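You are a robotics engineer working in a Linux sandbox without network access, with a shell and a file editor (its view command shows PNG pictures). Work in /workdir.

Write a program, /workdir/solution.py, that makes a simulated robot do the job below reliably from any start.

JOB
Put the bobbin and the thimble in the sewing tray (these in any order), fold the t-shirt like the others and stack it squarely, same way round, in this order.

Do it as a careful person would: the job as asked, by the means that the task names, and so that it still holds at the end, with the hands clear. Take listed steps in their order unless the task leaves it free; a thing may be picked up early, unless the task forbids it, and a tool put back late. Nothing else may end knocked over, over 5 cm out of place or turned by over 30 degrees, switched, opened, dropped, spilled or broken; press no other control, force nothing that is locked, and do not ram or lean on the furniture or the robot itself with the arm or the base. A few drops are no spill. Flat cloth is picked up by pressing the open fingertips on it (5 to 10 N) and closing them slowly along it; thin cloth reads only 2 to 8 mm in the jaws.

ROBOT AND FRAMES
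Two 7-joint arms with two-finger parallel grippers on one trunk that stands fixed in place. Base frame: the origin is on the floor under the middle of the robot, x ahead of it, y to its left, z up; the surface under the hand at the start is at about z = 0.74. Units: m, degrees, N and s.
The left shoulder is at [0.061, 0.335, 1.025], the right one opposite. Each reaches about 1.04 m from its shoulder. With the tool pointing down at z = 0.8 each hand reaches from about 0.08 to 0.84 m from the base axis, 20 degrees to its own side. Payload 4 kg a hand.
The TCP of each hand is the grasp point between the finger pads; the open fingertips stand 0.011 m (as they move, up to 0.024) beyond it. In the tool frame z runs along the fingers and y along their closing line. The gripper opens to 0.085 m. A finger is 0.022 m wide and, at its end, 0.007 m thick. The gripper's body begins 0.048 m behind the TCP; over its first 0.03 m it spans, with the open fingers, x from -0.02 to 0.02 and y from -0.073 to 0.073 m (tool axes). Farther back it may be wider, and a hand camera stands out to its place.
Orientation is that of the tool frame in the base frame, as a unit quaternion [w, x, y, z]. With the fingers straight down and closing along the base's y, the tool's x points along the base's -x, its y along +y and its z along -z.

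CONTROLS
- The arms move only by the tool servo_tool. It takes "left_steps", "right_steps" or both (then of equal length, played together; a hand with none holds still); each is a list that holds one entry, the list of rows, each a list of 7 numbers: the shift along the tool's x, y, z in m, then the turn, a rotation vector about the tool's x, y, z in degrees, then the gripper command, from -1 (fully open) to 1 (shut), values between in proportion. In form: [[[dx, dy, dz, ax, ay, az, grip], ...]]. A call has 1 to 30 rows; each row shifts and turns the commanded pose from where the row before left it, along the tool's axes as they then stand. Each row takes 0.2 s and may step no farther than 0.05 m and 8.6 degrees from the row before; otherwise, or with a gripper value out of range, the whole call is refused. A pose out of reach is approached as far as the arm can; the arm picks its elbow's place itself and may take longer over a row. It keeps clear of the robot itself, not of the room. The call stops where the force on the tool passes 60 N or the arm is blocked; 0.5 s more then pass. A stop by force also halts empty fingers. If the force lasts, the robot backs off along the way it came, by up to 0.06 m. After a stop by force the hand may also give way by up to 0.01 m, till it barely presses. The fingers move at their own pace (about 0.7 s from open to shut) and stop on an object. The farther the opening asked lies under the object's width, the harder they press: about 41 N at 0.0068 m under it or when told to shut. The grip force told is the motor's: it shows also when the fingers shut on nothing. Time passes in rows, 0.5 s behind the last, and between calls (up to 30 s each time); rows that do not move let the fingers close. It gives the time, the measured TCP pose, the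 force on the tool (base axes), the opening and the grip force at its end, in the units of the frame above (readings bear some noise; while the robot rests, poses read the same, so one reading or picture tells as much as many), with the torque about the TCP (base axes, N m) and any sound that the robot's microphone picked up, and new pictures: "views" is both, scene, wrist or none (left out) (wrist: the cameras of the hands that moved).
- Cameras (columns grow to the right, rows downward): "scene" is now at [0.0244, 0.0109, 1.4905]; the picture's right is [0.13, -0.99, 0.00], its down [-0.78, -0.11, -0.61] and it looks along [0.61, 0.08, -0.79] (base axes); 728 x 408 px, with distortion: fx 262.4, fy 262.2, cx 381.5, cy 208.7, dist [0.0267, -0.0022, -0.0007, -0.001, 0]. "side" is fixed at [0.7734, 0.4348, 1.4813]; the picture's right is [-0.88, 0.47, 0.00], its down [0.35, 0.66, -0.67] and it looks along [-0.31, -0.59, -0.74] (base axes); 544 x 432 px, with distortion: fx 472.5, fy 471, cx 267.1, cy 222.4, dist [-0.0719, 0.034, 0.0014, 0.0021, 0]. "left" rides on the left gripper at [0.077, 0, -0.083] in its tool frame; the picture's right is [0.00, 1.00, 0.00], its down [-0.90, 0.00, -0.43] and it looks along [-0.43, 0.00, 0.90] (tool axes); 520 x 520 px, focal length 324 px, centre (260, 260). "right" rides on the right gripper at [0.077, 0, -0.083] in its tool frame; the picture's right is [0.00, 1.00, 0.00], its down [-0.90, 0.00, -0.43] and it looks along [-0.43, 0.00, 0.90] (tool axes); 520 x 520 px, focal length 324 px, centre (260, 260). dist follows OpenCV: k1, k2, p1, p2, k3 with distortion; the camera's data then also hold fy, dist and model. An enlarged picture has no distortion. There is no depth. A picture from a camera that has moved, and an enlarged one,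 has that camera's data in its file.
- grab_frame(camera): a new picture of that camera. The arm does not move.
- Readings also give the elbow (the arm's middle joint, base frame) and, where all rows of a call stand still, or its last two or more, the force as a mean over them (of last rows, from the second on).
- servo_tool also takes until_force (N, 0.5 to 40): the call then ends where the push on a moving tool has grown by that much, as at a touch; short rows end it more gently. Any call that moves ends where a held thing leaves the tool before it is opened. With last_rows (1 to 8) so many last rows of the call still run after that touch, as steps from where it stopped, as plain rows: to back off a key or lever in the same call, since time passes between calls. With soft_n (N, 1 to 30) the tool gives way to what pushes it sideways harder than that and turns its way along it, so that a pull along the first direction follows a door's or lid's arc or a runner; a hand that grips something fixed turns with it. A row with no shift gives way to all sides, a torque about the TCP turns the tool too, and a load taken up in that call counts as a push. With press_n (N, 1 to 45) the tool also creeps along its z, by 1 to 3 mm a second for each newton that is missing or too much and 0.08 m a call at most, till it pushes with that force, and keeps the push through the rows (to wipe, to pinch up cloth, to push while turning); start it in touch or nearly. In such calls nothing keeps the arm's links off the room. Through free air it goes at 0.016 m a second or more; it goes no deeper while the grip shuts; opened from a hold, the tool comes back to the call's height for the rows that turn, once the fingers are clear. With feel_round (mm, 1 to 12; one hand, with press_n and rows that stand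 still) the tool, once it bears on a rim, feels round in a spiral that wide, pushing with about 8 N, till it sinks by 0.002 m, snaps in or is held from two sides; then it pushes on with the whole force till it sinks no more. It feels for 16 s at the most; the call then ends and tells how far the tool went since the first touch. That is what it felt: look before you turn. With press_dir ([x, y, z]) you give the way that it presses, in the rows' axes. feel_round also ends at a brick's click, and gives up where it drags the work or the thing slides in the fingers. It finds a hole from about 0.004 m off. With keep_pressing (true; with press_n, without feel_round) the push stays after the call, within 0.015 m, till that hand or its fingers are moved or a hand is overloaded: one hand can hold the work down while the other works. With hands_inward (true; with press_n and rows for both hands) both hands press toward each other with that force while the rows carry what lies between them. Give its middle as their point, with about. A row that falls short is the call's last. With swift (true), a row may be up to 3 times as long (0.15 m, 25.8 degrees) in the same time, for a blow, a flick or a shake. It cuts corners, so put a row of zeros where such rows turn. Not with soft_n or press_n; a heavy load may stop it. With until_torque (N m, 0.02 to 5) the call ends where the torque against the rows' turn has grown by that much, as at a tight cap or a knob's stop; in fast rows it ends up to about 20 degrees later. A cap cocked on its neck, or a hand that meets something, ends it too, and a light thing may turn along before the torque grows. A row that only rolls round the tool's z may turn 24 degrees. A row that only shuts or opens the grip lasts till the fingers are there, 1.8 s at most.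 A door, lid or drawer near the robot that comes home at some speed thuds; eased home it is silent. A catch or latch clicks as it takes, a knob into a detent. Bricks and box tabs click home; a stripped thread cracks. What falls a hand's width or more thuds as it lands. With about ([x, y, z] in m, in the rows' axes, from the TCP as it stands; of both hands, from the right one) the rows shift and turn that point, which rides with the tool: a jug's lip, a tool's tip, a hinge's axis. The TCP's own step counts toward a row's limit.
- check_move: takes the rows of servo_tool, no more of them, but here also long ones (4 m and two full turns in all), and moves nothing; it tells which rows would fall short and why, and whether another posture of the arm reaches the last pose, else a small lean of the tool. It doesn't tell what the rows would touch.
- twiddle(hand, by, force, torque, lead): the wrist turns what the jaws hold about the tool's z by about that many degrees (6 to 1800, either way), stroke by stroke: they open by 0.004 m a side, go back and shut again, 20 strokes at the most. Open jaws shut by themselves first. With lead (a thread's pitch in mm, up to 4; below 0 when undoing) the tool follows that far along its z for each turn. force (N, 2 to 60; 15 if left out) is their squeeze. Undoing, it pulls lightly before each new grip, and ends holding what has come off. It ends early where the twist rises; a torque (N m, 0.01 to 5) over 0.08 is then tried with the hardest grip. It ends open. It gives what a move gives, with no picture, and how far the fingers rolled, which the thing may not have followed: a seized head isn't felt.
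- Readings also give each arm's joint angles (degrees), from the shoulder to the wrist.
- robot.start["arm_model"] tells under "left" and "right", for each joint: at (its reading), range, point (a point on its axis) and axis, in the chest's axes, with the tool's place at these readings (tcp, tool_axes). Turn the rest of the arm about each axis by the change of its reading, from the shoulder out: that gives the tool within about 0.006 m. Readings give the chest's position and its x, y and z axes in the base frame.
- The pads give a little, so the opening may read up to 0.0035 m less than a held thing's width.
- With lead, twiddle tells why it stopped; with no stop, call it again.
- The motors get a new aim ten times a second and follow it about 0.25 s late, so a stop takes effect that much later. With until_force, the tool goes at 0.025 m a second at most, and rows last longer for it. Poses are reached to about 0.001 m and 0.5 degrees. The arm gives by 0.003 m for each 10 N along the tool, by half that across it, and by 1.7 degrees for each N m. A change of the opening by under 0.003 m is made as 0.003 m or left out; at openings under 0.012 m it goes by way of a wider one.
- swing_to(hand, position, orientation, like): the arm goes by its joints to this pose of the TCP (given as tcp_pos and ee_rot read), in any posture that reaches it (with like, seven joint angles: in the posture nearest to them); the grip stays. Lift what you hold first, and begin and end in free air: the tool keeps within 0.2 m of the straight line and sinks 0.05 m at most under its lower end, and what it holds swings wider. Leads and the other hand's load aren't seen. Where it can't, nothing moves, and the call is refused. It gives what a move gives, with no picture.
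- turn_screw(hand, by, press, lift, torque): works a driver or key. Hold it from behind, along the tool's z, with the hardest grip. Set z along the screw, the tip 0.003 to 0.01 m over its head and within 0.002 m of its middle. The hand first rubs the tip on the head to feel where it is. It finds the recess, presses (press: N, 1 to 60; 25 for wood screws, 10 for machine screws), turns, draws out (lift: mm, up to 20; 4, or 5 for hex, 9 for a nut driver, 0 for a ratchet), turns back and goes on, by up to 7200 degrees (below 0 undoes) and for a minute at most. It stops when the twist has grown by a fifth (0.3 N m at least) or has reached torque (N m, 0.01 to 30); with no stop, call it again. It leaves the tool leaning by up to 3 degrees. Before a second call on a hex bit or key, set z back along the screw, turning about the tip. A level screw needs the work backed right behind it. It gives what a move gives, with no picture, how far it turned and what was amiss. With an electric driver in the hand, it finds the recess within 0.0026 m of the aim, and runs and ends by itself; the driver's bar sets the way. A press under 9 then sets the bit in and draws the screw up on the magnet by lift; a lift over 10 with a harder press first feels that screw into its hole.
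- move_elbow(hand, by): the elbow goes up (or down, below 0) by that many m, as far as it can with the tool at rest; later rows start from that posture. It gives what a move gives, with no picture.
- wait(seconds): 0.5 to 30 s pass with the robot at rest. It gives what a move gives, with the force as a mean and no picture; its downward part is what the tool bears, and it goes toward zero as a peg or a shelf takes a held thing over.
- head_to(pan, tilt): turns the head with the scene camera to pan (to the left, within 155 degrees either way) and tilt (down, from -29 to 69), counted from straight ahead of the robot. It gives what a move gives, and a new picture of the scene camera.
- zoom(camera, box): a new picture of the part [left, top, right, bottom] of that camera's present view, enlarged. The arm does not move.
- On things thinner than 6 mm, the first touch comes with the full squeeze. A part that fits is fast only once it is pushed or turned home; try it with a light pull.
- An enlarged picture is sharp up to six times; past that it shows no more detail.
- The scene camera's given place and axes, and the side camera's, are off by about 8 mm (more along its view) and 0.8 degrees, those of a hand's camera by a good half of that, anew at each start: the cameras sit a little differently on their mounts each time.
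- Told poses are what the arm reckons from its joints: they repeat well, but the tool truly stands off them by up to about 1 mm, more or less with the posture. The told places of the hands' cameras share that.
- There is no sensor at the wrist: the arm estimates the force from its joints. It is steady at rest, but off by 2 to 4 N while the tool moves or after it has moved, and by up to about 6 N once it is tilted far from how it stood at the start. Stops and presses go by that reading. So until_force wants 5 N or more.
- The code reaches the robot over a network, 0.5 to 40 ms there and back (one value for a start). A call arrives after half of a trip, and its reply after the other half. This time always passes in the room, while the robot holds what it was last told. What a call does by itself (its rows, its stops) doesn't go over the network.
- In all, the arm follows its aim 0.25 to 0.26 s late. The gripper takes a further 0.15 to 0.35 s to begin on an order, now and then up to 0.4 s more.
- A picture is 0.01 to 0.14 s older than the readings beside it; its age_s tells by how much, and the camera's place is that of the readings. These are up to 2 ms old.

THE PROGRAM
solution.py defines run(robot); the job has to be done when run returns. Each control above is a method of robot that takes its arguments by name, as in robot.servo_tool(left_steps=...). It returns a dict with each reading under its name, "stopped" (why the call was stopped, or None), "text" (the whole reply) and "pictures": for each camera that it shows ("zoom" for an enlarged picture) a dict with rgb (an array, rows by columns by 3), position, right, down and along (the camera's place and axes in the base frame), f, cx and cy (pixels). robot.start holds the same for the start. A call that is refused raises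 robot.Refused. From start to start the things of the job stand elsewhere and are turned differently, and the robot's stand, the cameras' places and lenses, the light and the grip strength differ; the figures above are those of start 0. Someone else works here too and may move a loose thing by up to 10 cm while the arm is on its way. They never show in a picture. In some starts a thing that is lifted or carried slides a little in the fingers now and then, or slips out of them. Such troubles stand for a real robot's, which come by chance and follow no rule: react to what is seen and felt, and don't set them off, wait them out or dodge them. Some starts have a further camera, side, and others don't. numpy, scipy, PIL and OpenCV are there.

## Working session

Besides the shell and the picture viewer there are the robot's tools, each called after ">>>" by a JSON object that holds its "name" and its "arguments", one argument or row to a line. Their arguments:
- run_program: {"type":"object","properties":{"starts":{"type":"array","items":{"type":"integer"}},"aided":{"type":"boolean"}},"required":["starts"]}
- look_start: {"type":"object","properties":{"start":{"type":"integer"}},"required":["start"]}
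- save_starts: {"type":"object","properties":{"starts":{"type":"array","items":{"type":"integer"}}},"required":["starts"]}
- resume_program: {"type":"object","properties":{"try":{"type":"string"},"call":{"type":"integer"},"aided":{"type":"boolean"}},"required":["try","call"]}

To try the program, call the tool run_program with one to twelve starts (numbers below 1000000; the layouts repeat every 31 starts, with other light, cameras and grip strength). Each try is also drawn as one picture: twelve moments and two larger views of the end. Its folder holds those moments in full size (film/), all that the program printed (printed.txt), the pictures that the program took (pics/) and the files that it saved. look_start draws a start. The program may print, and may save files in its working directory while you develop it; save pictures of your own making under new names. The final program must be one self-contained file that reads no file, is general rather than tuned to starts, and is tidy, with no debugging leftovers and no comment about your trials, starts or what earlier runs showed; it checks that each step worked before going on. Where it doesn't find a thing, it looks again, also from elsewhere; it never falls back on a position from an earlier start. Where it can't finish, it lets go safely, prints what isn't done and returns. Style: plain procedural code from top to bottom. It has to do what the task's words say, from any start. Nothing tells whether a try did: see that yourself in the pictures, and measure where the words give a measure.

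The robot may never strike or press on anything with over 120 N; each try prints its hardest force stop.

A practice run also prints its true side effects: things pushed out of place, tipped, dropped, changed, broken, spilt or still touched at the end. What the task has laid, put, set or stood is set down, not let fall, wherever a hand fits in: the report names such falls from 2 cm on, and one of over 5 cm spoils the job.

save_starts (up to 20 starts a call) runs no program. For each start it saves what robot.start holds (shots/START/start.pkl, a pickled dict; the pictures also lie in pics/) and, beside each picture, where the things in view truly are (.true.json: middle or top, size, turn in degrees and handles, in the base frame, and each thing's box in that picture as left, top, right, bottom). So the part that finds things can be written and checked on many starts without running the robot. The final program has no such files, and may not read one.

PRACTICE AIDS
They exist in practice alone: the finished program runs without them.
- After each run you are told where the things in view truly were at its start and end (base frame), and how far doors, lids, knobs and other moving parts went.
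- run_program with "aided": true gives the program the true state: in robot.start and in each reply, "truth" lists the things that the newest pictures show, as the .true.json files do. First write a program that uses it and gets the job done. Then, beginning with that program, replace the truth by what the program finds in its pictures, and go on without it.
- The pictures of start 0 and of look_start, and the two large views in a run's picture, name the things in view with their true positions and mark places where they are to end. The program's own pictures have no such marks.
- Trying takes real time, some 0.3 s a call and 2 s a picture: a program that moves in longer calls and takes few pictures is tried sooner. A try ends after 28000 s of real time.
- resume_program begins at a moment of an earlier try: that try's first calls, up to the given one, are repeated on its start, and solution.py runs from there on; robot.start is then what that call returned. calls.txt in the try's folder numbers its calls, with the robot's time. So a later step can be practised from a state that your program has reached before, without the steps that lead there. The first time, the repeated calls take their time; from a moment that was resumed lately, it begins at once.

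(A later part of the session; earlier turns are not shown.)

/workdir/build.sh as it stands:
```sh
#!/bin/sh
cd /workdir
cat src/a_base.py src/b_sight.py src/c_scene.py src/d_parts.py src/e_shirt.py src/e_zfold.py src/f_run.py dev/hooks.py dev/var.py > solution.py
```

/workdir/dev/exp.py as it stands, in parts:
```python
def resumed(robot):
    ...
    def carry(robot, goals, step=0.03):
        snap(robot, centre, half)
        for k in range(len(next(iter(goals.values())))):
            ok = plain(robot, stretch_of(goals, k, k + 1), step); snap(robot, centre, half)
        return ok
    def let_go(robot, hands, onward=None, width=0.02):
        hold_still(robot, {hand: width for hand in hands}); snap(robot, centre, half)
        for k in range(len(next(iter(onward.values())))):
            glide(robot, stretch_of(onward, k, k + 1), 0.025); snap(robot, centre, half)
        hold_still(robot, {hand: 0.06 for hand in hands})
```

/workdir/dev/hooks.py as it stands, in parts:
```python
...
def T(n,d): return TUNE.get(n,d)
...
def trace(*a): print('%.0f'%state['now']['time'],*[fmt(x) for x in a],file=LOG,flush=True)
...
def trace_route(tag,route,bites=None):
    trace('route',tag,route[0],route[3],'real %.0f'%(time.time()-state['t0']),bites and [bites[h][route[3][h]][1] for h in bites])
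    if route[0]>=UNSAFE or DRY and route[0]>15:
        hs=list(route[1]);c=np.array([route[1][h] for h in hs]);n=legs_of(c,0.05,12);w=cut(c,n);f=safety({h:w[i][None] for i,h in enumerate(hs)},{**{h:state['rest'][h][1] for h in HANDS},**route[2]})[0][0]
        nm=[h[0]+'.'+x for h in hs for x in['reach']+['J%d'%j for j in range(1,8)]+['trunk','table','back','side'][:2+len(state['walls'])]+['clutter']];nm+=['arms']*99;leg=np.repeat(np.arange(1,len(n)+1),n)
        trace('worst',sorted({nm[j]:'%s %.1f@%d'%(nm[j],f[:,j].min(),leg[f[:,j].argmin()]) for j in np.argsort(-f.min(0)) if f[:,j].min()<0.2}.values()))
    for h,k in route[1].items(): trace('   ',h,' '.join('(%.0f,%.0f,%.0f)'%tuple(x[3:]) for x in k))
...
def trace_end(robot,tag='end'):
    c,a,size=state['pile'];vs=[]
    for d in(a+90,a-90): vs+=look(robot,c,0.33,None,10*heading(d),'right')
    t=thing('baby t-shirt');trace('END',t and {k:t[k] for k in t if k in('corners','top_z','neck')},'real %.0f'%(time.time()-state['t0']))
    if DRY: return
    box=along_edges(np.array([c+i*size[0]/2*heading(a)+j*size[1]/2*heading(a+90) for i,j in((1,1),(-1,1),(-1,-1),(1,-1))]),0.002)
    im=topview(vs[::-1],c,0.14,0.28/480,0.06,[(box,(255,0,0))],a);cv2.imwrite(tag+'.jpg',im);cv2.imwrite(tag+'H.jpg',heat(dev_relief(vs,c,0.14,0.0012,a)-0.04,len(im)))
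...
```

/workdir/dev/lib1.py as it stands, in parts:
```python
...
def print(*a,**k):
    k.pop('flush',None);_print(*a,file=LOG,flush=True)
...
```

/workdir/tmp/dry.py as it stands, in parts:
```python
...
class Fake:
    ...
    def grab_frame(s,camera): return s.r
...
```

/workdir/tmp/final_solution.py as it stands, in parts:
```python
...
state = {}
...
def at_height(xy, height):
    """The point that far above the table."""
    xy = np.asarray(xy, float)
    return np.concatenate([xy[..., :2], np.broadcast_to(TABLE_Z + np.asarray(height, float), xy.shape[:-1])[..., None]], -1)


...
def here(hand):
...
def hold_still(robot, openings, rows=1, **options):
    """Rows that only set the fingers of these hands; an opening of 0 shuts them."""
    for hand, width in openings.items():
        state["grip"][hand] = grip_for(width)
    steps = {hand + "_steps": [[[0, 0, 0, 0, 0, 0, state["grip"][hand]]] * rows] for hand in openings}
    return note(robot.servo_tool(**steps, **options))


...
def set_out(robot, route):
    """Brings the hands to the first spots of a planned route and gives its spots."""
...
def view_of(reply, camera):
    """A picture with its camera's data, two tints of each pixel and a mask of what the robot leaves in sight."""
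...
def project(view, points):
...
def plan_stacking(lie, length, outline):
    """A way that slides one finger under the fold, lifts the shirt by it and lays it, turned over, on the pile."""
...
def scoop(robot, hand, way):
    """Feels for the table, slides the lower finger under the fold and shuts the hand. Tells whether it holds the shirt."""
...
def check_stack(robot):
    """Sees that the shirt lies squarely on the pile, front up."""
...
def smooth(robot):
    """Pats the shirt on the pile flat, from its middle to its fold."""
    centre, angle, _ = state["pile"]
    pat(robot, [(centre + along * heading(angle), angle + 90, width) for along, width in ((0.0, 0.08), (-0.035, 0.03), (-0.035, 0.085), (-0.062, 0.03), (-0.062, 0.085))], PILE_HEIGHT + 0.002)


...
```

View /workdir/tmp/a.png

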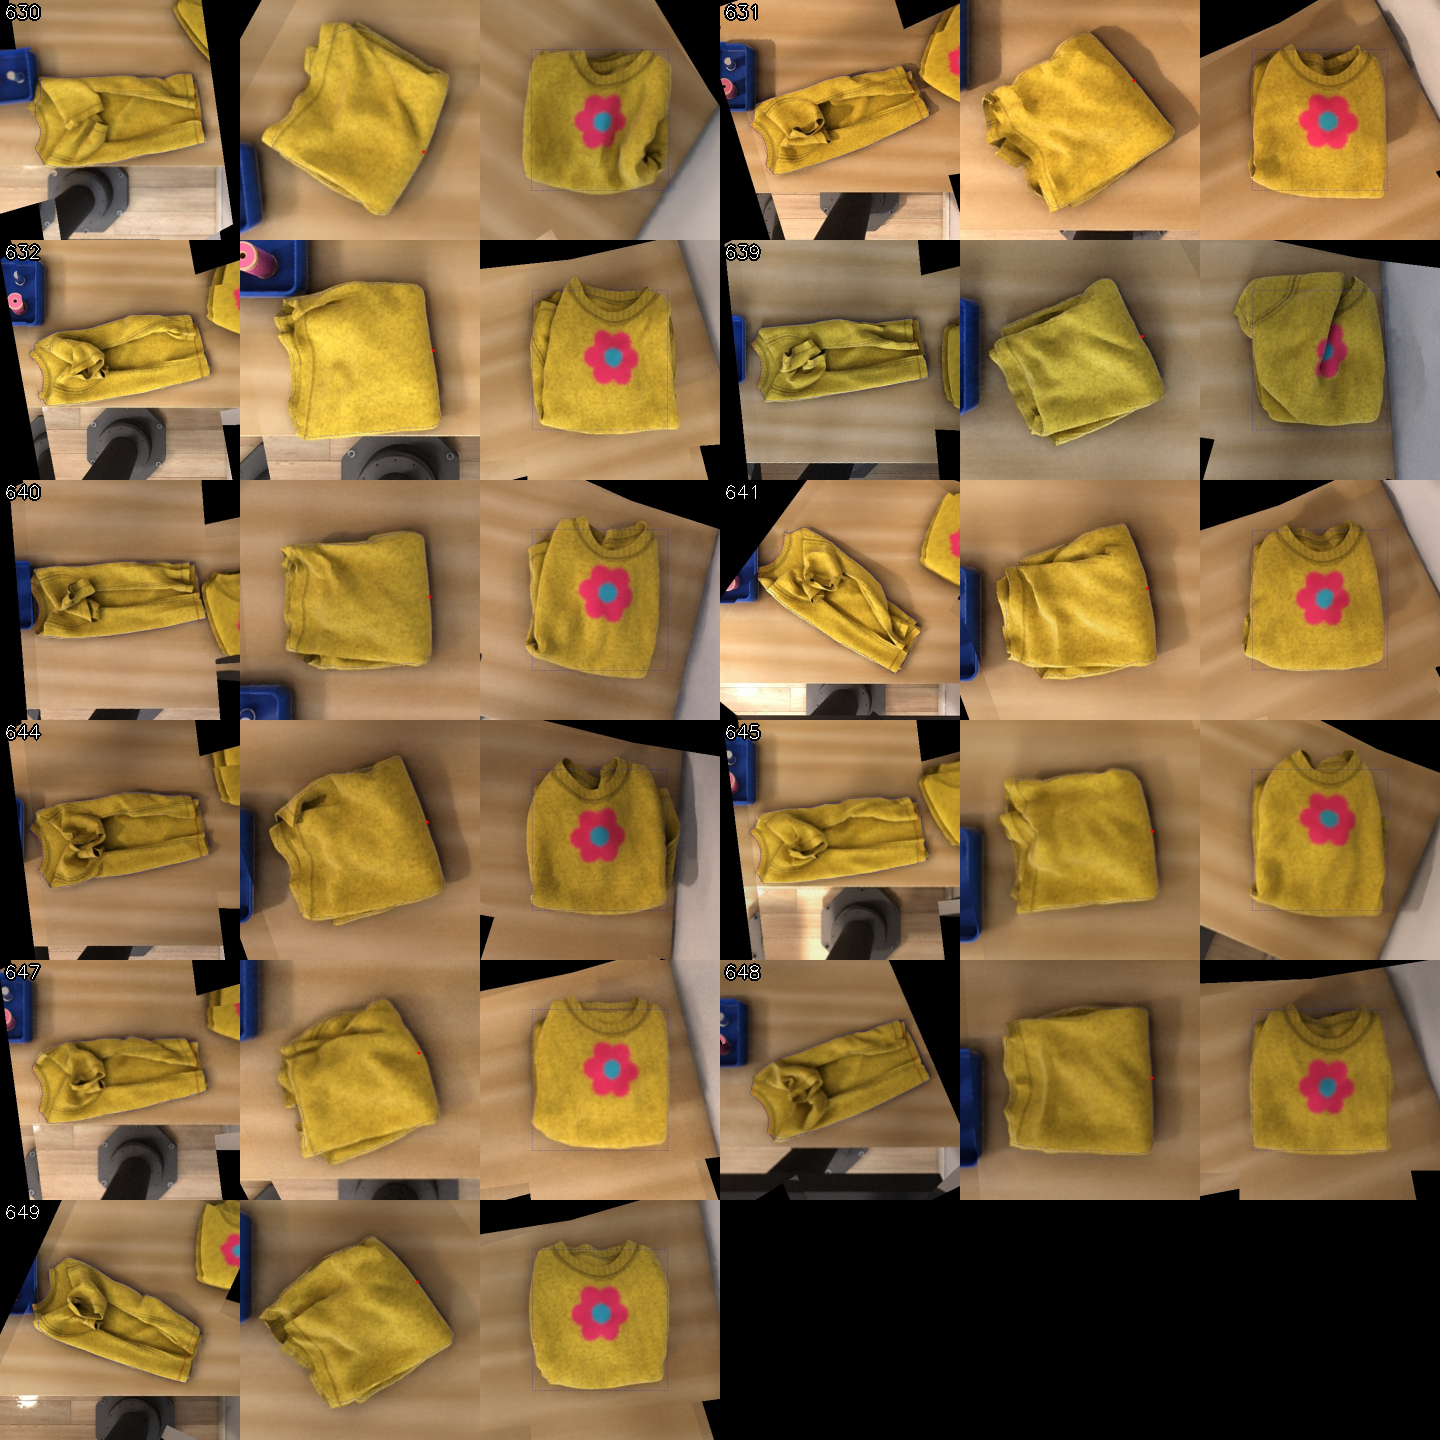

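```bash
cd /workdir; cut -c1-230 runs/045_start646/log.txt | sed -n 2,22p; grep -A3 "route stack" runs/045_start639/log.txt runs/045_start630/log.txt runs/044_start630/log.txt runs/045_start648/log.txt -h | cut -c1-260; grep -h " pat " runs/045_*/log.txt; ls runs/045_start639/film; python3 - <<'E'
import cv2,numpy as np,glob
a=cv2.imread('/workdir/runs/045_start646/map.jpg');p=sorted(glob.glob('/workdir/runs/045_start646/pics/*.png'));print([x[-13:] for x in p])
ims=[cv2.resize(cv2.imread(x),(356,356)) for x in p[-6:]]
b=np.vstack([np.hstack(ims[:3]),np.hstack(ims[3:])]);cv2.imwrite('/workdir/tmp/a.png',np.vstack([cv2.resize(a,(1068,534)),b]))
E
```

```text
20 tight travel 0.0413 0.0002331 ((left [ 32.   5.  -0. 101.   0.  73.   0.]) (right [13. 19.  1. 93.  3. 37. -6.]))
23 tight travel 0.0413 0.0002331 ((left [ 32.   5.  -0. 101.   0.  73.   0.]) (right [  7.  28.   3.  70.  10.  83. -98.]))
30 tight travel 0.0413 0.0002331 ((left [ 32.   5.  -0. 101.   0.  73.   0.]) (right [ 34.  23.   4.  92.  13.  60. -89.]))
34 pile [ 0.507 -0.336] 43 [0.185 0.177 0.185 0.177] [6.075 1.914 1.989 1.914] [-0.023 -0.005]
34 tight travel 0.04115 0.0002818 ((left [ 32.   5.  -0. 101.   0.  73.   0.]) (right [ 16.   7.   4. 127.  20.  32. -29.]))
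42 tight travel 0.0413 0.0002331 ((left [ 32.   5.  -0. 101.   0.  73.   0.]) (right [-12.  18.  -2. 105.  -9.  54.  14.]))
46 pile [ 0.503 -0.335] 38 [0.179 0.168 0.179 0.168] [7.749 1.858 2.09  2.258] [-0.018 -0.006]
46 tight travel 0.0413 0.0002331 ((left [ 32.   5.  -0. 101.   0.  73.   0.]) (right [ 35.  31.  -5.  89. -10.  43.  13.]))
52 tight travel 0.04415 0.0002818 ((right [-13.   5.  -0. 101.   0.  73.   0.]) (left [ 32.   5.  -0. 101.   0.  73.   0.]) (right [45. 46.  1. 55. -2. 75.  1.]))
60 mount ([-5.1  0.3 -0.5 -0.1  0.5 -0.3]) table (11.55 0.1576) (0.9236 0.1364) tray ([0.531 0.14 ] 180 [0.126 0.096]) pile ([ 0.503 -0.335] 38 [0.179 0.168]) rest ([  0.359   0.168   1.02  151.549   0.      0.   ] [   0.396   -0.
60 part bobbin 0.5023 [0.395 0.114]
60 part thimble 0.3259 [ 0.299 -0.222]
60 tight travel 0.04643 -0.0004778 ((right [ -9.   5.  -0. 101.   0.  73.   0.]) (left [ 28.   5.  -0. 101.   0.  73.   0.]) (right [ 44.  34.  -4.  89. -10.  49.   2.]))
76 part bobbin 0 [0.355 0.068]
76 hover bobbin right [0.395 0.108] None
77 tight travel 0.04458 0.0001403 ((right [ -9.   5.  -0. 101.   0.  73.   0.]) (right [ 32.   3.  -0. 101.  -0.  65.   0.]) (left [ 28.   5.  -0. 101.   0.  73.   0.]))
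86 part bobbin 0.5061 [0.401 0.184]
86 tray None
86 tight travel 0.04458 0.0001403 ((right [ -9.   5.  -0. 101.   0.  73.   0.]) (left [ 28.   5.  -0. 101.   0.  73.   0.]) (right [ 38.  54.  -9.  55. -22.  78. -80.]))
98 part bobbin 0.6524 [0.414 0.186]
98 hover bobbin right [0.399 0.192] [0.409 0.191]
443 route stack 7.196 {'right': 0} real 882 None
443     right (-156,-18,41) (-156,-22,50) (-156,-22,50) (-155,-4,25) (-157,5,-2) (-144,5,-1) (-118,4,1) (-92,1,0) (-92,4,-0) (-92,14,-1) (-92,18,-1) (-92,11,-1) (-92,10,-0) (-93,26,0)
457 scooped 0.0065 [   0.484   -0.112    0.763 -155.974  -22.376   50.237]
463 carry None (0.006)
--
406 route stack 5.608 {'right': 0} real 872 None
406     right (-211,23,38) (-211,28,47) (-211,28,47) (-211,14,23) (-211,0,0) (-180,-0,1) (-118,-4,1) (-56,7,4) (-56,4,3) (-56,12,8) (-56,20,11) (-56,20,8) (-56,16,5) (-63,23,5)
417 scooped 0.0068 [   0.596   -0.379    0.763 -210.786   28.152   47.249]
423 carry None (0.0052)
--
389 route stack 5.475 {'right': 0} real 1079 None
389     right (-181,1,44) (-181,1,54) (-181,1,55) (-181,1,25) (-181,1,-5) (-156,3,-1) (-106,2,2) (-56,6,3) (-56,4,3) (-56,12,8) (-56,21,11) (-56,21,9) (-56,18,6) (-62,25,6)
399 scooped 0.0064 [   0.45    -0.363    0.762 -180.795    0.763   54.99 ]
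405 carry None (0.0052)
--
416 route stack 4.263 {'right': 0} real 872 None
416     right (-178,-2,44) (-178,-2,55) (-178,-2,55) (-178,-1,28) (-178,0,0) (-164,0,0) (-137,-0,-0) (-110,-0,0) (-110,4,-2) (-110,13,-5) (-110,22,-9) (-110,17,-8) (-110,15,-8) (-110,26,-12)
426 scooped 0.0068 [   0.515   -0.215    0.763 -177.671   -2.232   54.954]
432 carry None (0.006)
432 pat 0 {'right': 0}
474 pat 0 {'right': 0}
420 pat 0 {'right': 0}
472 pat 0 {'right': 0}
468 pat 0 {'right': 0}
382 pat 0 {'right': 0}
466 pat 0 {'right': 0}
462 pat 0 {'right': 0}
514 pat 0 {'right': 0}
440 pat 0 {'right': 0}
468 pat 0 {'right': 0}
00_0s.png
01_30s.png
02_57s.png
03_88s.png
04_111s.png
05_133s.png
06_174s.png
07_215s.png
08_298s.png
09_355s.png
10_443s.png
11_513s.png
['/000_left.png', '000_right.png', '000_scene.png', '/000_side.png', '005_right.png', '006_scene.png', '009_right.png', '013_right.png', '016_right.png', '020_right.png', '024_right.png', '028_right.png', '033_right.png', '038_right.png', '045_right.png', '051_right.png', '052_right.png', '063_right.png']
```

View /workdir/tmp/a.png

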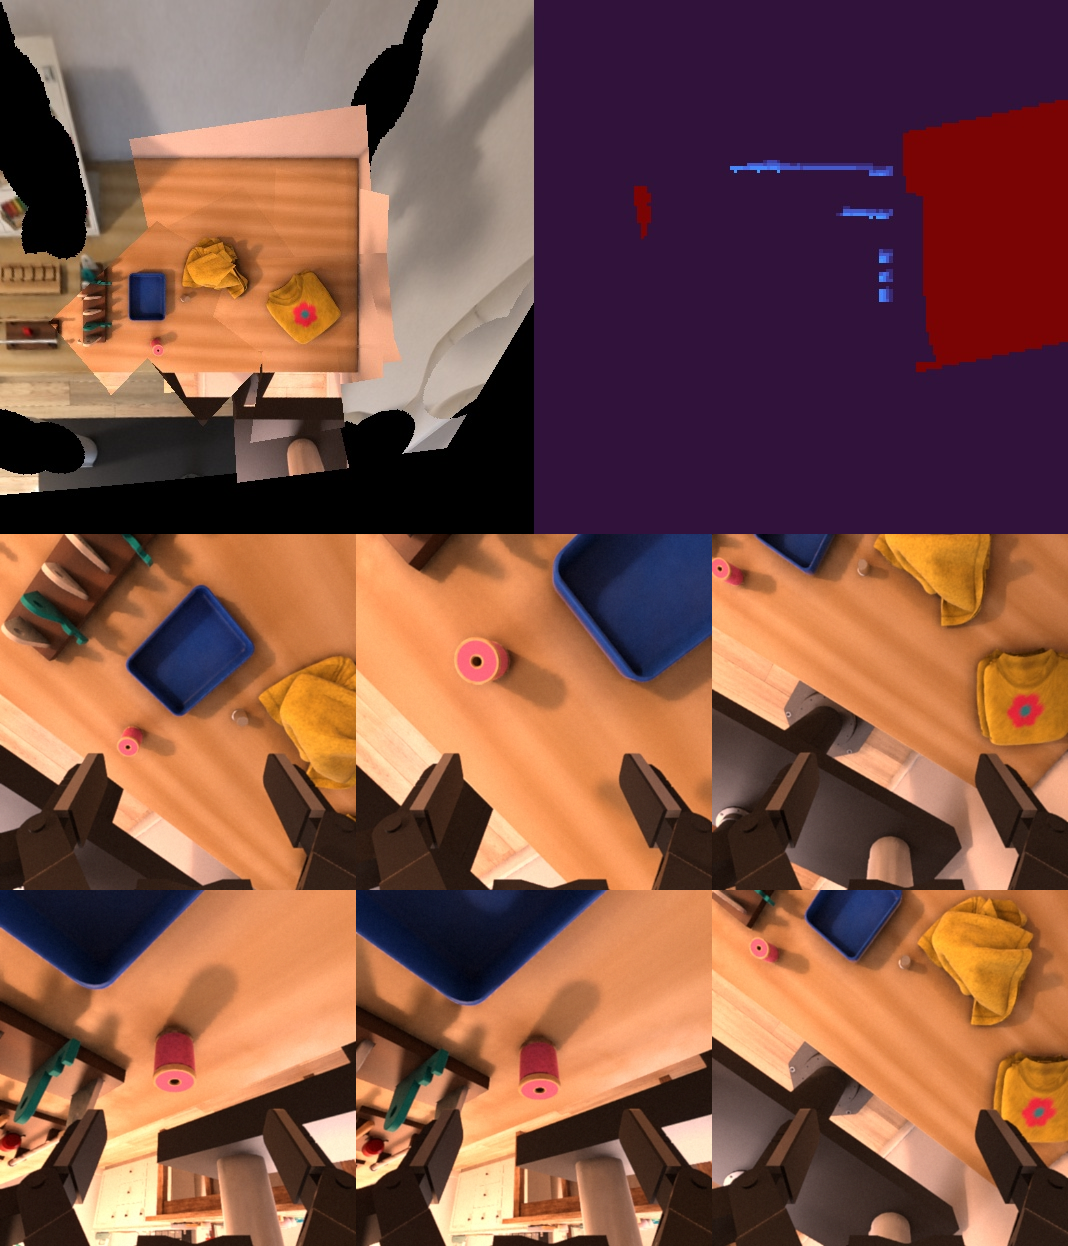

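View /workdir/runs/045_start639/film.png

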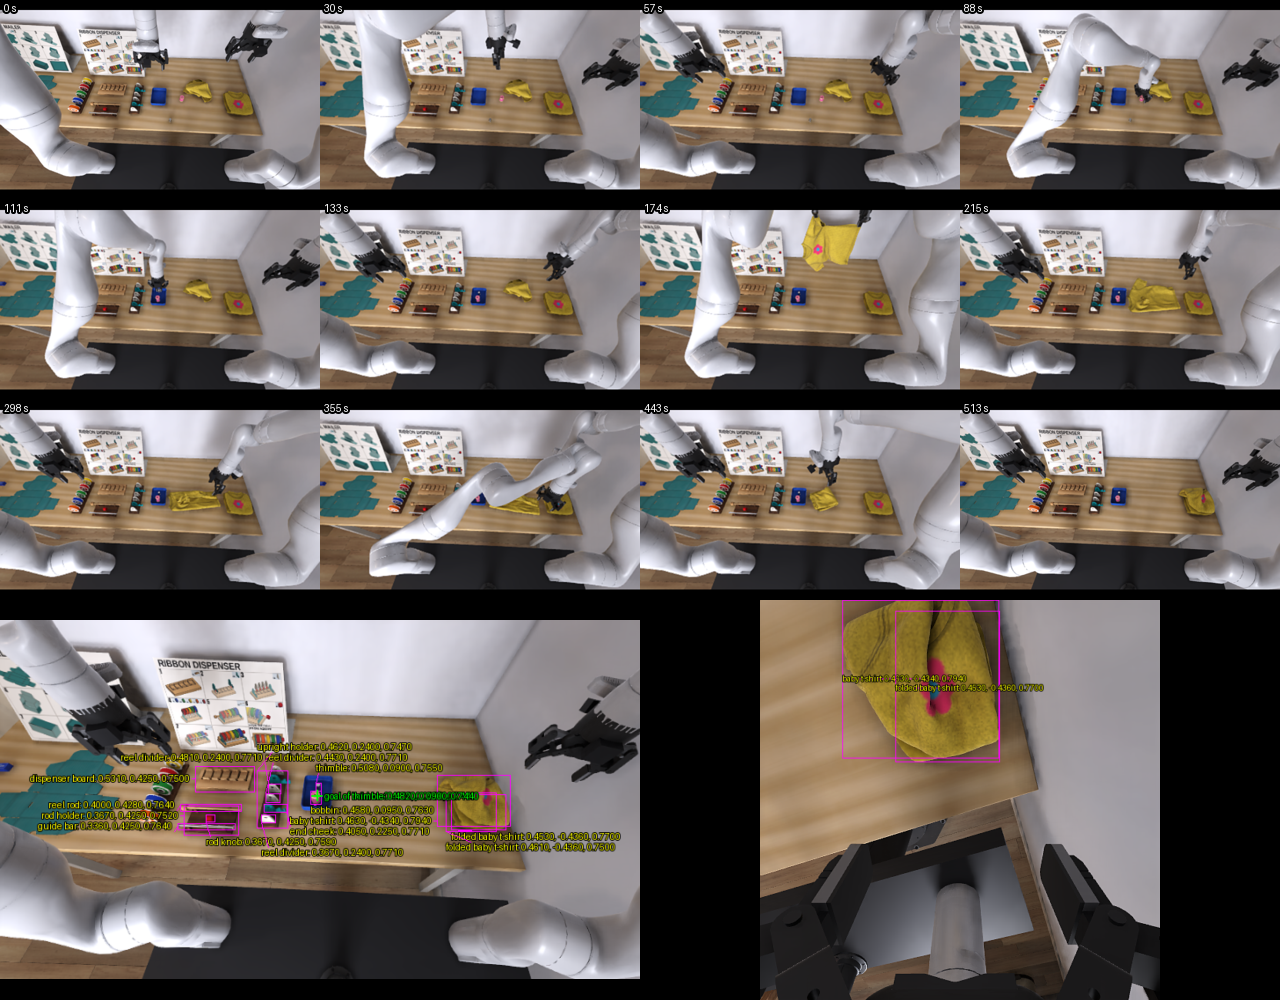

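```bash
cd /workdir; cat dry.sh; ls shots | tr '\n' ' '; ls runs/041_start*/mside01.jpg; ls runs/041_start0/m*; for d in runs/04[345]_*; do echo ${d#runs/} $(grep -A1 "route stack" $d/log.txt | tail -1 | awk '{print $9,$12,$13,$14}'); done | sed 's/_start/ /' | paste - - 
```

```text
cd /workdir; ./build.sh; python3 tmp/dry.py 24 10 6 8 28 12 23 16 22 4 9 27 30 15 > tmp/d1.txt 2>&1 &
python3 tmp/dry.py 0 1 2 3 5 7 11 13 17 18 19 20 21 25 26 29 > tmp/d2.txt 2>&1; wait
0 1 10 11 117 12 13 14 148 15 16 17 179 18 19 2 20 21 210 22 23 24 241 25 26 27 272 28 29 3 30 303 334 365 4 5 55 6 7 8 86 9 runs/041_start0/mside01.jpg
runs/041_start1/mside01.jpg
runs/041_start11/mside01.jpg
runs/041_start2/mside01.jpg
runs/041_start3/mside01.jpg
runs/041_start4/mside01.jpg
runs/041_start5/mside01.jpg
runs/041_start6/mside01.jpg
runs/041_start7/mside01.jpg
runs/041_start8/mside01.jpg
runs/041_start9/mside01.jpg
runs/041_start0/map.jpg
runs/041_start0/mscene01.jpg
runs/041_start0/mscene02.jpg
runs/041_start0/mscene03.jpg
runs/041_start0/mscene04.jpg
runs/041_start0/mscene05.jpg
runs/041_start0/mscene06.jpg
runs/041_start0/mscene07.jpg
runs/041_start0/mside01.jpg
runs/041_start0/mside02.jpg
runs/041_start0/mside03.jpg
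runs/041_start0/mside04.jpg
runs/041_start0/mside05.jpg
runs/041_start0/mside06.jpg
runs/041_start0/mside07.jpg
043 0 (-112,1,-2) (-85,16,1) (-85,29,3) (-85,25,2)	043 1 (-104,2,-4) (-68,10,4) (-68,19,8) (-68,13,6)
043 13 (-113,0,-0) (-75,13,4) (-75,18,5) (-75,12,5)	043 15 (-121,-2,4) (-85,15,1) (-85,29,3) (-85,29,6)
043 16 (-108,-7,-4) (-66,13,6) (-66,25,11) (-66,24,10)	043 17 (-101,-0,4) (-64,10,5) (-64,24,11) (-64,21,8)
043 4 (-123,0,-0) (-113,13,-6) (-113,23,-9) (-113,17,-8)	043 5 (-115,0,0) (-88,14,1) (-88,22,1) (-88,17,1)
043 6 (-120,3,-2) (-77,16,4) (-77,28,7) (-77,32,9)	043 7 (-112,-1,0) (-77,24,6) (-77,19,4) (-77,17,7)
043 8 (-127,-7,1) (-93,15,-1) (-93,28,-1) (-93,23,-1)	043 9 (-114,-0,-0) (-89,14,0) (-89,23,1) (-89,19,1)
044 622 (-112,-1,-0) (-84,-6,-1) (-84,24,1) (-84,12,-0)	044 623 (-124,-1,-0) (-92,9,-1) (-92,18,-1) (-92,12,-2)
044 630 (-106,2,2) (-56,12,8) (-56,21,11) (-56,21,9)	044 631 (-128,-1,-1) (-116,12,-7) (-116,23,-12) (-116,18,-12)
044 632 (-139,1,1) (-106,14,-4) (-106,24,-8) (-106,19,-7)	044 638 (-137,-9,-5) (-100,13,-3) (-100,20,-5) (-100,14,-4)
044 639 (-116,1,0) (-92,9,-1) (-92,17,-1) (-92,10,-1)	044 640 (-118,-8,10) (-75,9,2) (-75,18,3) (-75,12,5)
044 641 (-133,-1,-0) (-115,13,-6) (-115,20,-10) (-115,14,-10)	044 642 (-112,-3,-1) (-62,12,6) (-62,23,11) (-62,21,9)
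044 643 (-153,5,5) (-122,12,-8) (-122,24,-16) (-122,22,-17)	044 650 (-127,12,9) (-78,15,3) (-78,28,5) (-78,24,4)
045 630 (-118,-4,1) (-56,12,8) (-56,20,11) (-56,20,8)	045 631 (-128,-1,-1) (-116,13,-7) (-116,23,-12) (-116,18,-12)
045 632 (-133,1,0) (-106,14,-4) (-106,24,-8) (-106,19,-7)	045 639 (-118,4,1) (-92,14,-1) (-92,18,-1) (-92,11,-1)
045 640 (-115,0,-0) (-75,9,2) (-75,16,4) (-75,11,3)	045 641 (-134,-0,-0) (-115,12,-6) (-115,19,-10) (-115,14,-10)
045 644 (-116,0,0) (-85,14,1) (-85,25,1) (-85,19,1)	045 645 (-106,-5,-6) (-65,8,4) (-65,22,8) (-65,17,7)
045 646	045 647 (-123,1,-1) (-102,14,-4) (-102,25,-6) (-102,21,-7)
045 648 (-137,-0,-0) (-110,13,-5) (-110,22,-9) (-110,17,-8)	045 649 (-117,-0,-0) (-98,14,-2) (-98,23,-4) (-98,18,-5)
```

>>> {"name": "save_starts", "arguments": {
  "starts": [646,700,701,702,703,704,705,706,707,708,709,710,711,712,713,714,715,716,717,718]
}}

```text
shots/646: start.pkl, pics/000_scene.true.json, pics/000_right.true.json, pics/000_left.true.json, pics/000_side.true.json
shots/700: start.pkl, pics/000_scene.true.json, pics/000_right.true.json, pics/000_left.true.json, pics/000_side.true.json
shots/701: start.pkl, pics/000_scene.true.json, pics/000_right.true.json, pics/000_left.true.json, pics/000_side.true.json
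shots/702: start.pkl, pics/000_scene.true.json, pics/000_right.true.json, pics/000_left.true.json, pics/000_side.true.json
shots/703: start.pkl, pics/000_scene.true.json, pics/000_right.true.json, pics/000_left.true.json, pics/000_side.true.json
shots/704: start.pkl, pics/000_scene.true.json, pics/000_right.true.json, pics/000_left.true.json, pics/000_side.true.json
shots/705: start.pkl, pics/000_scene.true.json, pics/000_right.true.json, pics/000_left.true.json, pics/000_side.true.json
shots/706: start.pkl, pics/000_scene.true.json, pics/000_right.true.json, pics/000_left.true.json, pics/000_side.true.json
shots/707: start.pkl, pics/000_scene.true.json, pics/000_right.true.json, pics/000_left.true.json, pics/000_side.true.json
shots/708: start.pkl, pics/000_scene.true.json, pics/000_right.true.json, pics/000_left.true.json, pics/000_side.true.json
shots/709: start.pkl, pics/000_scene.true.json, pics/000_right.true.json, pics/000_left.true.json, pics/000_side.true.json
shots/710: start.pkl, pics/000_scene.true.json, pics/000_right.true.json, pics/000_left.true.json, pics/000_side.true.json
shots/711: start.pkl, pics/000_scene.true.json, pics/000_right.true.json, pics/000_left.true.json, pics/000_side.true.json
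shots/712: start.pkl, pics/000_scene.true.json, pics/000_right.true.json, pics/000_left.true.json, pics/000_side.true.json
shots/713: start.pkl, pics/000_scene.true.json, pics/000_right.true.json, pics/000_left.true.json, pics/000_side.true.json
shots/714: start.pkl, pics/000_scene.true.json, pics/000_right.true.json, pics/000_left.true.json, pics/000_side.true.json
shots/715: start.pkl, pics/000_scene.true.json, pics/000_right.true.json, pics/000_left.true.json, pics/000_side.true.json
shots/716: start.pkl, pics/000_scene.true.json, pics/000_right.true.json, pics/000_left.true.json, pics/000_side.true.json
shots/717: start.pkl, pics/000_scene.true.json, pics/000_right.true.json, pics/000_left.true.json, pics/000_side.true.json
shots/718: start.pkl, pics/000_scene.true.json, pics/000_right.true.json, pics/000_left.true.json, pics/000_side.true.json
```

```bash
cd /workdir; python3 - <<'E'
import cv2,numpy as np
rows=[np.hstack([cv2.resize(cv2.imread(f'/workdir/runs/041_start{s}/m{c}0{i}.jpg'),(220,220)) for i in range(1,8)]) for s,c in ((0,'side'),(0,'scene'),(3,'side'),(3,'scene'))]
cv2.imwrite('/workdir/tmp/a.png',np.vstack(rows))
E
cat tmp/dry.py | head -60
```

```text
import sys,os,pickle,copy,json,glob
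os.environ['DRY']='1'
exec(compile(open('/workdir/solution.py').read(),'/workdir/solution.py','exec'))
sys.path.insert(0,'/workdir/tmp')
import kin
OVER=eval(os.environ.get('TUNE','{}'))
def variant(v,k): return OVER
W={}
class Fake:
    class Refused(Exception): pass
    def __init__(s,n):
        s.start=kin.load(n);s.start.setdefault('stopped',None);s.r={k:v for k,v in s.start.items()}
    def set(s,h,q):
        _,_,p,R=chain(h,q);x,y,z,w=Rotation.from_matrix(R).as_quat()
        s.r=dict(s.r);s.r[h+'_joint angles']=q.round(1).tolist();s.r[h+'_tcp_pos']=p;s.r[h+'_ee_rot']=[w,x,y,z]
        lo,hi=state['model'][h]['range'].T
        if (q<lo).any() or (q>hi).any(): print('   LIMIT',h,q.round())
        g=arms_gap(*[np.array(s.r[k+'_joint angles']) for k in HANDS]).min()
        if g<-0.004: print('   ARMSGAP %.3f'%g)
    def swing_to(s,hand,position,orientation,like): s.set(hand,np.array(like));s.r['time']+=2;return s.r
    def grab_frame(s,camera): return s.r
    def wait(s,seconds): return s.r
    def servo_tool(s,**k):
        for h in HANDS:
            if h+'_steps' not in k: continue
            p,R=pose(h);P=[];A=[]
            for row in k[h+'_steps'][0]:
                row=np.array(row)
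                if norm(row[:3])>0.05 or norm(row[3:6])>8.6: raise s.Refused(str(row))
                p=p+R@row[:3];R=R@turn(np.radians(row[3:6]));P.append(p);A.append(R)
            q=follow(h,joints_of(h),np.array(P+P[-1:])[None],np.array(A+A[-1:])[None])[0,-1]
            if norm(chain(h,q)[2]-p)>0.004: print('   SHORT',h,norm(chain(h,q)[2]-p))
            W[h]=q;s.r[h+'_opening']=max(W.get('hold',0.011),(1-row[6])*0.0425)
        for h in HANDS:
            if h+'_steps' in k: s.r[h+'_joint angles']=W[h].tolist()
        for h in HANDS:
            if h+'_steps' in k: s.set(h,W[h])
        s.r['time']+=0.5+0.2*len(P);s.r['stopped']=None
        return s.r
real={k:globals()[k] for k in('view_of','find_table','find_pile','find_tray','pick_and_place','plan_laying','fold_side','look','fold_hem','slide')}
def view_of(reply,camera): return {'camera':camera}
def calibrate(v): pass
def find_work(v): return (W['pile'][0]+W['heap'][0])/2
def find_table(v):
    a,f,wy=W['table'];state['table']=(a,f);state['walls']=[(-heading(a),-(f+0.65)),(heading(a+90),wy)]
def find_tray(v,n,w): return W['tray']
def find_pile(v,n,w,h=0): return W['pile']
def map_clutter(v):
    a,f,wy=W['table'];g=grid_round(state['middle'],0.8,0.01);h=np.zeros(g.shape[:2]);L=lambda x,y:(f+x)*heading(a)+(wy+y)*heading(a+90)
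    h[box_gap(g,(L(0.21,0.78),a,(0.224,0.085)))<0.008]=0.08;h[box_gap(g,(L(0.53,0.95),a,(0.22,0.45)))<0.008]=0.16
    state['heights']=g,h;mark_obstacles()
def find_part(v,name,near,within): return W[name]
def awkwardness(v,p,r): return {y:0 for y in range(0,180,15)}
def pick_and_place(robot,name,place,slot,views):
    W['hold']=2*PARTS[name][2];r=real['pick_and_place'](robot,name,place,slot,views);W[name]=r;W['hold']=0.011;return r
def look(robot,target,*a,**k):
    r=real['look'](robot,target,*a,**k)
    if not r: print('   NOLOOK',target,a,k)
    return r
HEAP=np.array([(0.465,-0.233),(0.505,-0.272),(0.623,-0.224),(0.645,-0.17),(0.62,-0.10),(0.57,-0.08),(0.511,-0.072),(0.493,-0.205)])
```

View /workdir/tmp/a.png

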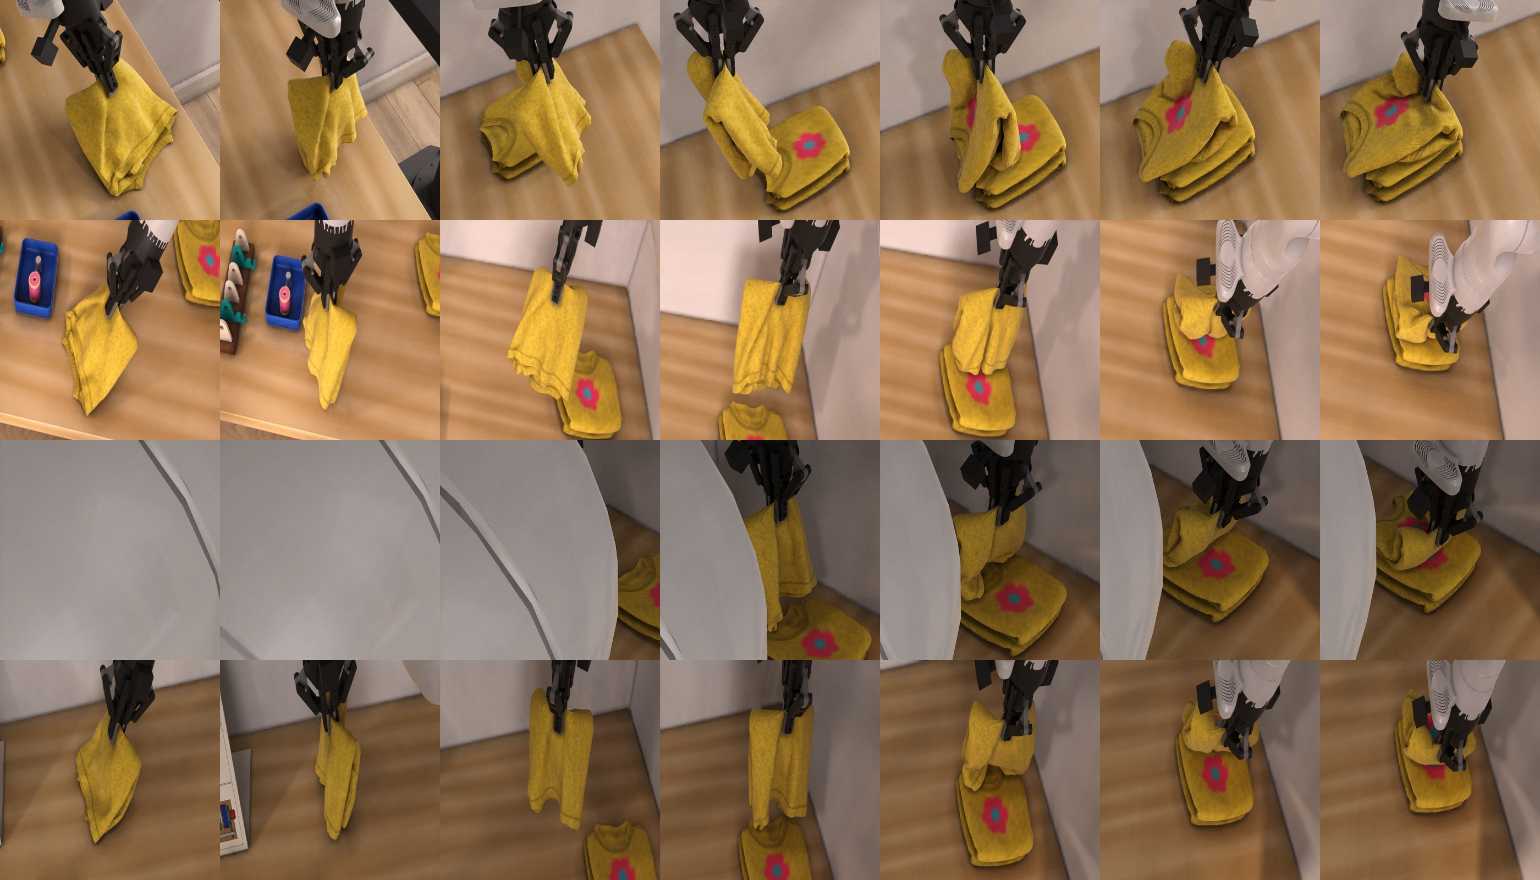

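```bash
cd /workdir; cat bx.sh; cat dev/xrun.py; for s in 639 630; do grep -E "bundle |route stack|pile moved|scooped" runs/045_start$s/log.txt | tail -4; done; grep -n -E "^ *1(5[5-9]|6[0-9]|7[0-5])\b" runs/045_start639/calls.txt | cut -c1-90 | head -30
```

```text
#!/bin/sh
cd /workdir
./build.sh; cat dev/exp.py dev/xrun.py >> solution.py; echo "XT=$1" >> solution.py
def spread(robot, strokes, height):
    routes = []
    for hand in sorted(HANDS, key=lambda h: norm(strokes[0][0] - shoulder(h))):
        keys = [key(place, height + up, direction + 90, give) for place, direction, _ in strokes
                for up, give in ((0.045, FIRM), (0, PINCH), (0.045, FIRM))]
        routes.append(plan({hand: [(0, [raised(keys[0], 0.05)] + keys + [raised(keys[-1], 0.05)])]}))
        if routes[-1][0] < 10:
            break
    route = min(routes, key=lambda route: route[0])
    trace_route("spread", route)
    (hand, way), = set_out(robot, route).items()
    for i, (_, _, width) in enumerate(strokes):
        above, down, up = way[3 * i + 1:3 * i + 4]
        down[2] += tip_beyond_tcp(width) - TIP + 0.011 * np.sin(np.radians(norm(down[4:])))
        state["grip"][hand] = grip_for(width)
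        glide(robot, {hand: [above, raised(down, 0.025)]}, 0.02)
        glide(robot, {hand: [raised(down, -0.004)]}, 0.004, until_force=T("patn", 5))
        z = here(hand)[2] - down[2]
        widths = np.linspace(width, 0.085, 6)
        sink = -np.diff([tip_beyond_tcp(w) for w in widths])
        state["grip"][hand] = -1
        note(robot.servo_tool(**{hand + "_steps": [[[0, 0, dz, 0, 0, 0, grip_for(w)] for dz, w in zip(sink, widths[1:])] + [[0] * 6 + [-1]] * 2]}, **T("opt", {})))
        trace("spread", z, state["now"][hand + "_wrist_force"], opening(hand))
        glide(robot, {hand: [up]})
    glide(robot, {hand: way[-1:]})


def run(robot):
    try:
        lie = resumed(robot)
        centre, angle, _ = state["pile"]
        spread(robot, [(centre + along * heading(angle), angle + 90, 0.045) for along in (0.045, 0.01, -0.025, -0.055)], PILE_HEIGHT + 0.002)
        trace_end(robot, 'pre')
        spread(robot, [(centre + along * heading(angle), angle + 90, 0.03) for along in (0.06, 0.03, 0.0, -0.04)], PILE_HEIGHT + 0.002)
        trace_end(robot)
    except Exception: trace(traceback.format_exc()); print("EXC")
407 pile moved [0. 0.] 0
443 bundle ([ 0.502 -0.152] 114) 0.1624 0.1509 top 0.781
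443 route stack 7.196 {'right': 0} real 882 None
457 scooped 0.0065 [   0.484   -0.112    0.763 -155.974  -22.376   50.237]
383 pile moved [-0.    -0.001] 0
406 bundle ([ 0.573 -0.417] 59.21) 0.1679 0.1773 top 0.779
406 route stack 5.608 {'right': 0} real 872 None
417 scooped 0.0068 [   0.596   -0.379    0.763 -210.786   28.152   47.249]
155:155 427.2 s swing_to
156:156 432.4 s swing_to
157:157 433.1 s servo_tool
158:158 442.6 s swing_to
159:159 443.3 s servo_tool
160:160 447.4 s swing_to
161:161 448.7 s servo_tool
162:162 450.4 s servo_tool
163:163 451.9 s servo_tool
164:164 457.4 s servo_tool
165:165 463.0 s servo_tool
166:166 464.1 s servo_tool
167:167 467.2 s servo_tool
168:168 468.6 s servo_tool
169:169 470.6 s servo_tool
170:170 471.9 s servo_tool
171:171 479.9 s swing_to
172:172 481.6 s servo_tool
173:173 483.1 s servo_tool
174:174 484.0 s servo_tool
175:175 485.3 s servo_tool
```

```bash
cd /workdir; cat dev/exp.py | head -30; grep -E "^[0-9]+ 40[0-9]\.|^[0-9]+ 41[0-9]\." runs/045_start630/calls.txt
```

```text
def resumed(robot):
    import re,glob
    f = robot.start['pictures']['scene']['f'] if 'scene' in robot.start['pictures'] else None
    best = None
    for d in glob.glob('/workdir/runs/%s_start*' % XT.get('run', '036')):
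        for l in open(d + '/joints.txt'):
            if abs(float(l.split()[0]) - robot.start['time']) < 0.11:
                q = np.array(re.findall(r'\[([^\]]*)\]', l)[0].split(), float)
                e = abs(q - robot.start['left_joint angles']).max() + abs(np.array(re.findall(r'\[([^\]]*)\]', l)[3].split(), float) - robot.start['right_joint angles']).max() + abs(float(l.split()[0]) - robot.start['time']) * 10
                if not best or e < best[0]: best = e, d
    d = best[1]
    L = open(d + '/log.txt').read()
    state.update(pickle.load(open(d + '/state.pkl', 'rb'))[0])
    state['grip'] = {h: -1.0 for h in HANDS}; note(robot.start); mark_obstacles()
    state['robot'] = robot; state['t0'] = time.time(); state['n'] = 0
    state['cams'] = {c: pickle.load(open(p, 'rb')) for c in () for p in ()}
    state['hasside'] = os.path.exists(d + '/pics/000_side.png')
    TUNE.update(XT); trace('TUNE', d, best[0], TUNE)
    m = [x for x in re.findall(r'(\d+) (?:flat|side-1|side1|strip|bundle) \(+\[([^\]]*)\] (\S+?)\)', L) if float(x[0]) < robot.start['time'] + 2]
    return (np.array(m[-1][1].split(), float), float(m[-1][2])) if m else None


def snap(robot, centre, half=0.2):
    state['k'] = state.get('k', 0) + 1
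    for cam in (['side'] if state['hasside'] else []) + ['scene']:
        if cam not in state['cams']:
            state['cams'][cam] = view_of(robot.grab_frame(camera=cam) | {q: state['now'][q] for q in ('left_joint angles', 'right_joint angles')}, cam)
        v = state['cams'][cam]; c = at_height(centre, 0.03); u = project(v, c); h = half * v['lens'][0, 0] / norm(c - v['position'])
        H, W = v['rgb'].shape[:2]; h = min(h, H / 2 - 1); u = np.clip(u, [h, h], [W - h, H - h])
        cv2.imwrite('m%s%02d.jpg' % (cam, state['k']), robot.zoom(camera=cam, box=[int(u[0] - h), int(u[1] - h), int(u[0] + h), int(u[1] + h)])['pictures']['zoom']['rgb'][..., ::-1])
157 401.1 s swing_to
158 402.0 s servo_tool
159 402.7 s swing_to
160 405.3 s swing_to
161 406.1 s servo_tool
162 407.7 s swing_to
163 410.6 s swing_to
164 412.4 s servo_tool
165 414.1 s servo_tool
166 415.6 s servo_tool
167 416.9 s servo_tool
```

```bash
cd /workdir; cat > dev/xrun.py <<'E'
def run(robot):
    try:
        resumed(robot)
        import re
        d=LOGDIR[0];m=re.findall(r'bundle \(\[(.*?)\] (\S+)\) (\S+)',open(d+'/log.txt').read())[-1]
        lie,length=(np.array(m[0].split(),float),float(m[1])),float(m[2])
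        route,_=plan_stacking(lie,length,None);trace_route('stack',route)
        (hand, way), = set_out(robot, route).items()
        scoop(robot,hand,way)
        def sn():
            c=here(hand)[:3].copy();c[2]=max(c[2]-0.06,0.79);snap2(robot,c)
        if T('film',0):
            carry(robot,{hand:way[3:5]},0.03);sn();carry(robot,{hand:way[5:8]},0.03);sn()
            for k in range(8,len(way)-2): carry(robot,{hand:way[k:k+1]},0.02);sn()
        else:
            carry(robot,{hand:way[3:8]},0.03);hold_still(robot,{hand:0},3);carry(robot,{hand:way[8:-2]},0.02)
        let_go(robot, [hand], {hand: way[-2:]}, 0.03)
        snap2(robot,at_height(state['pile'][0],0.05))
        if T('film',0): trace_end(robot,'pre')
        smooth(robot);trace_end(robot);check_stack(robot)
    except Exception: trace(traceback.format_exc()); print("EXC")
def snap2(robot,c,half=0.13):
    state['k'] = state.get('k', 0) + 1
    for cam in (['side'] if state['hasside'] else []) + ['scene']:
        if cam not in state['cams']:
            state['cams'][cam] = view_of(robot.grab_frame(camera=cam) | {q: state['now'][q] for q in ('left_joint angles', 'right_joint angles')}, cam)
        v = state['cams'][cam]; u = project(v, c); h = half * v['lens'][0, 0] / ((c - v['position'])@v['axes'][:,2])
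        H, W = v['rgb'].shape[:2]; h = min(h, H / 2 - 1); u = np.clip(u, [h, h], [W - h, H - h])
        cv2.imwrite('m%s%02d.jpg' % (cam, state['k']), robot.zoom(camera=cam, box=[int(u[0] - h), int(u[1] - h), int(u[0] + h), int(u[1] + h)])['pictures']['zoom']['rgb'][..., ::-1])
E
sed -i 's/^    d = best\[1\]/    d = best[1]; LOGDIR[:] = [d]/; 1i LOGDIR=[]' dev/exp.py; sh bx.sh "{'run':'045','film':1}"
cat > tmp/xs.py <<'E'
import sys,glob,cv2,numpy as np
sz=int(sys.argv[1]);rows=[]
for r in sys.argv[3:]:
    d=glob.glob('/workdir/runs/%s_*'%r)[0]
    for group in sys.argv[2].split(';'):
        fs=[f for p in group.split(',') for f in sorted(glob.glob(d+'/'+p+'.jpg'))]
        if fs:
            im=np.hstack([cv2.resize(cv2.imread(f),(sz,sz),interpolation=cv2.INTER_AREA) for f in fs]);cv2.putText(im,r,(3,16),0,0.55,(255,255,255),1);rows.append(im)
W=max(r.shape[1] for r in rows);rows=[np.pad(r,((0,0),(0,W-r.shape[1]),(0,0))) for r in rows]
n=max(1500//W,1);rows+=[rows[0]*0]*(-len(rows)%n) if len(rows)>n else [];n=min(n,len(rows))
cv2.imwrite('/workdir/tmp/a.png',np.vstack([np.hstack(rows[i:i+n]) for i in range(0,len(rows),n)]))
E
```

```text
(no output)
```

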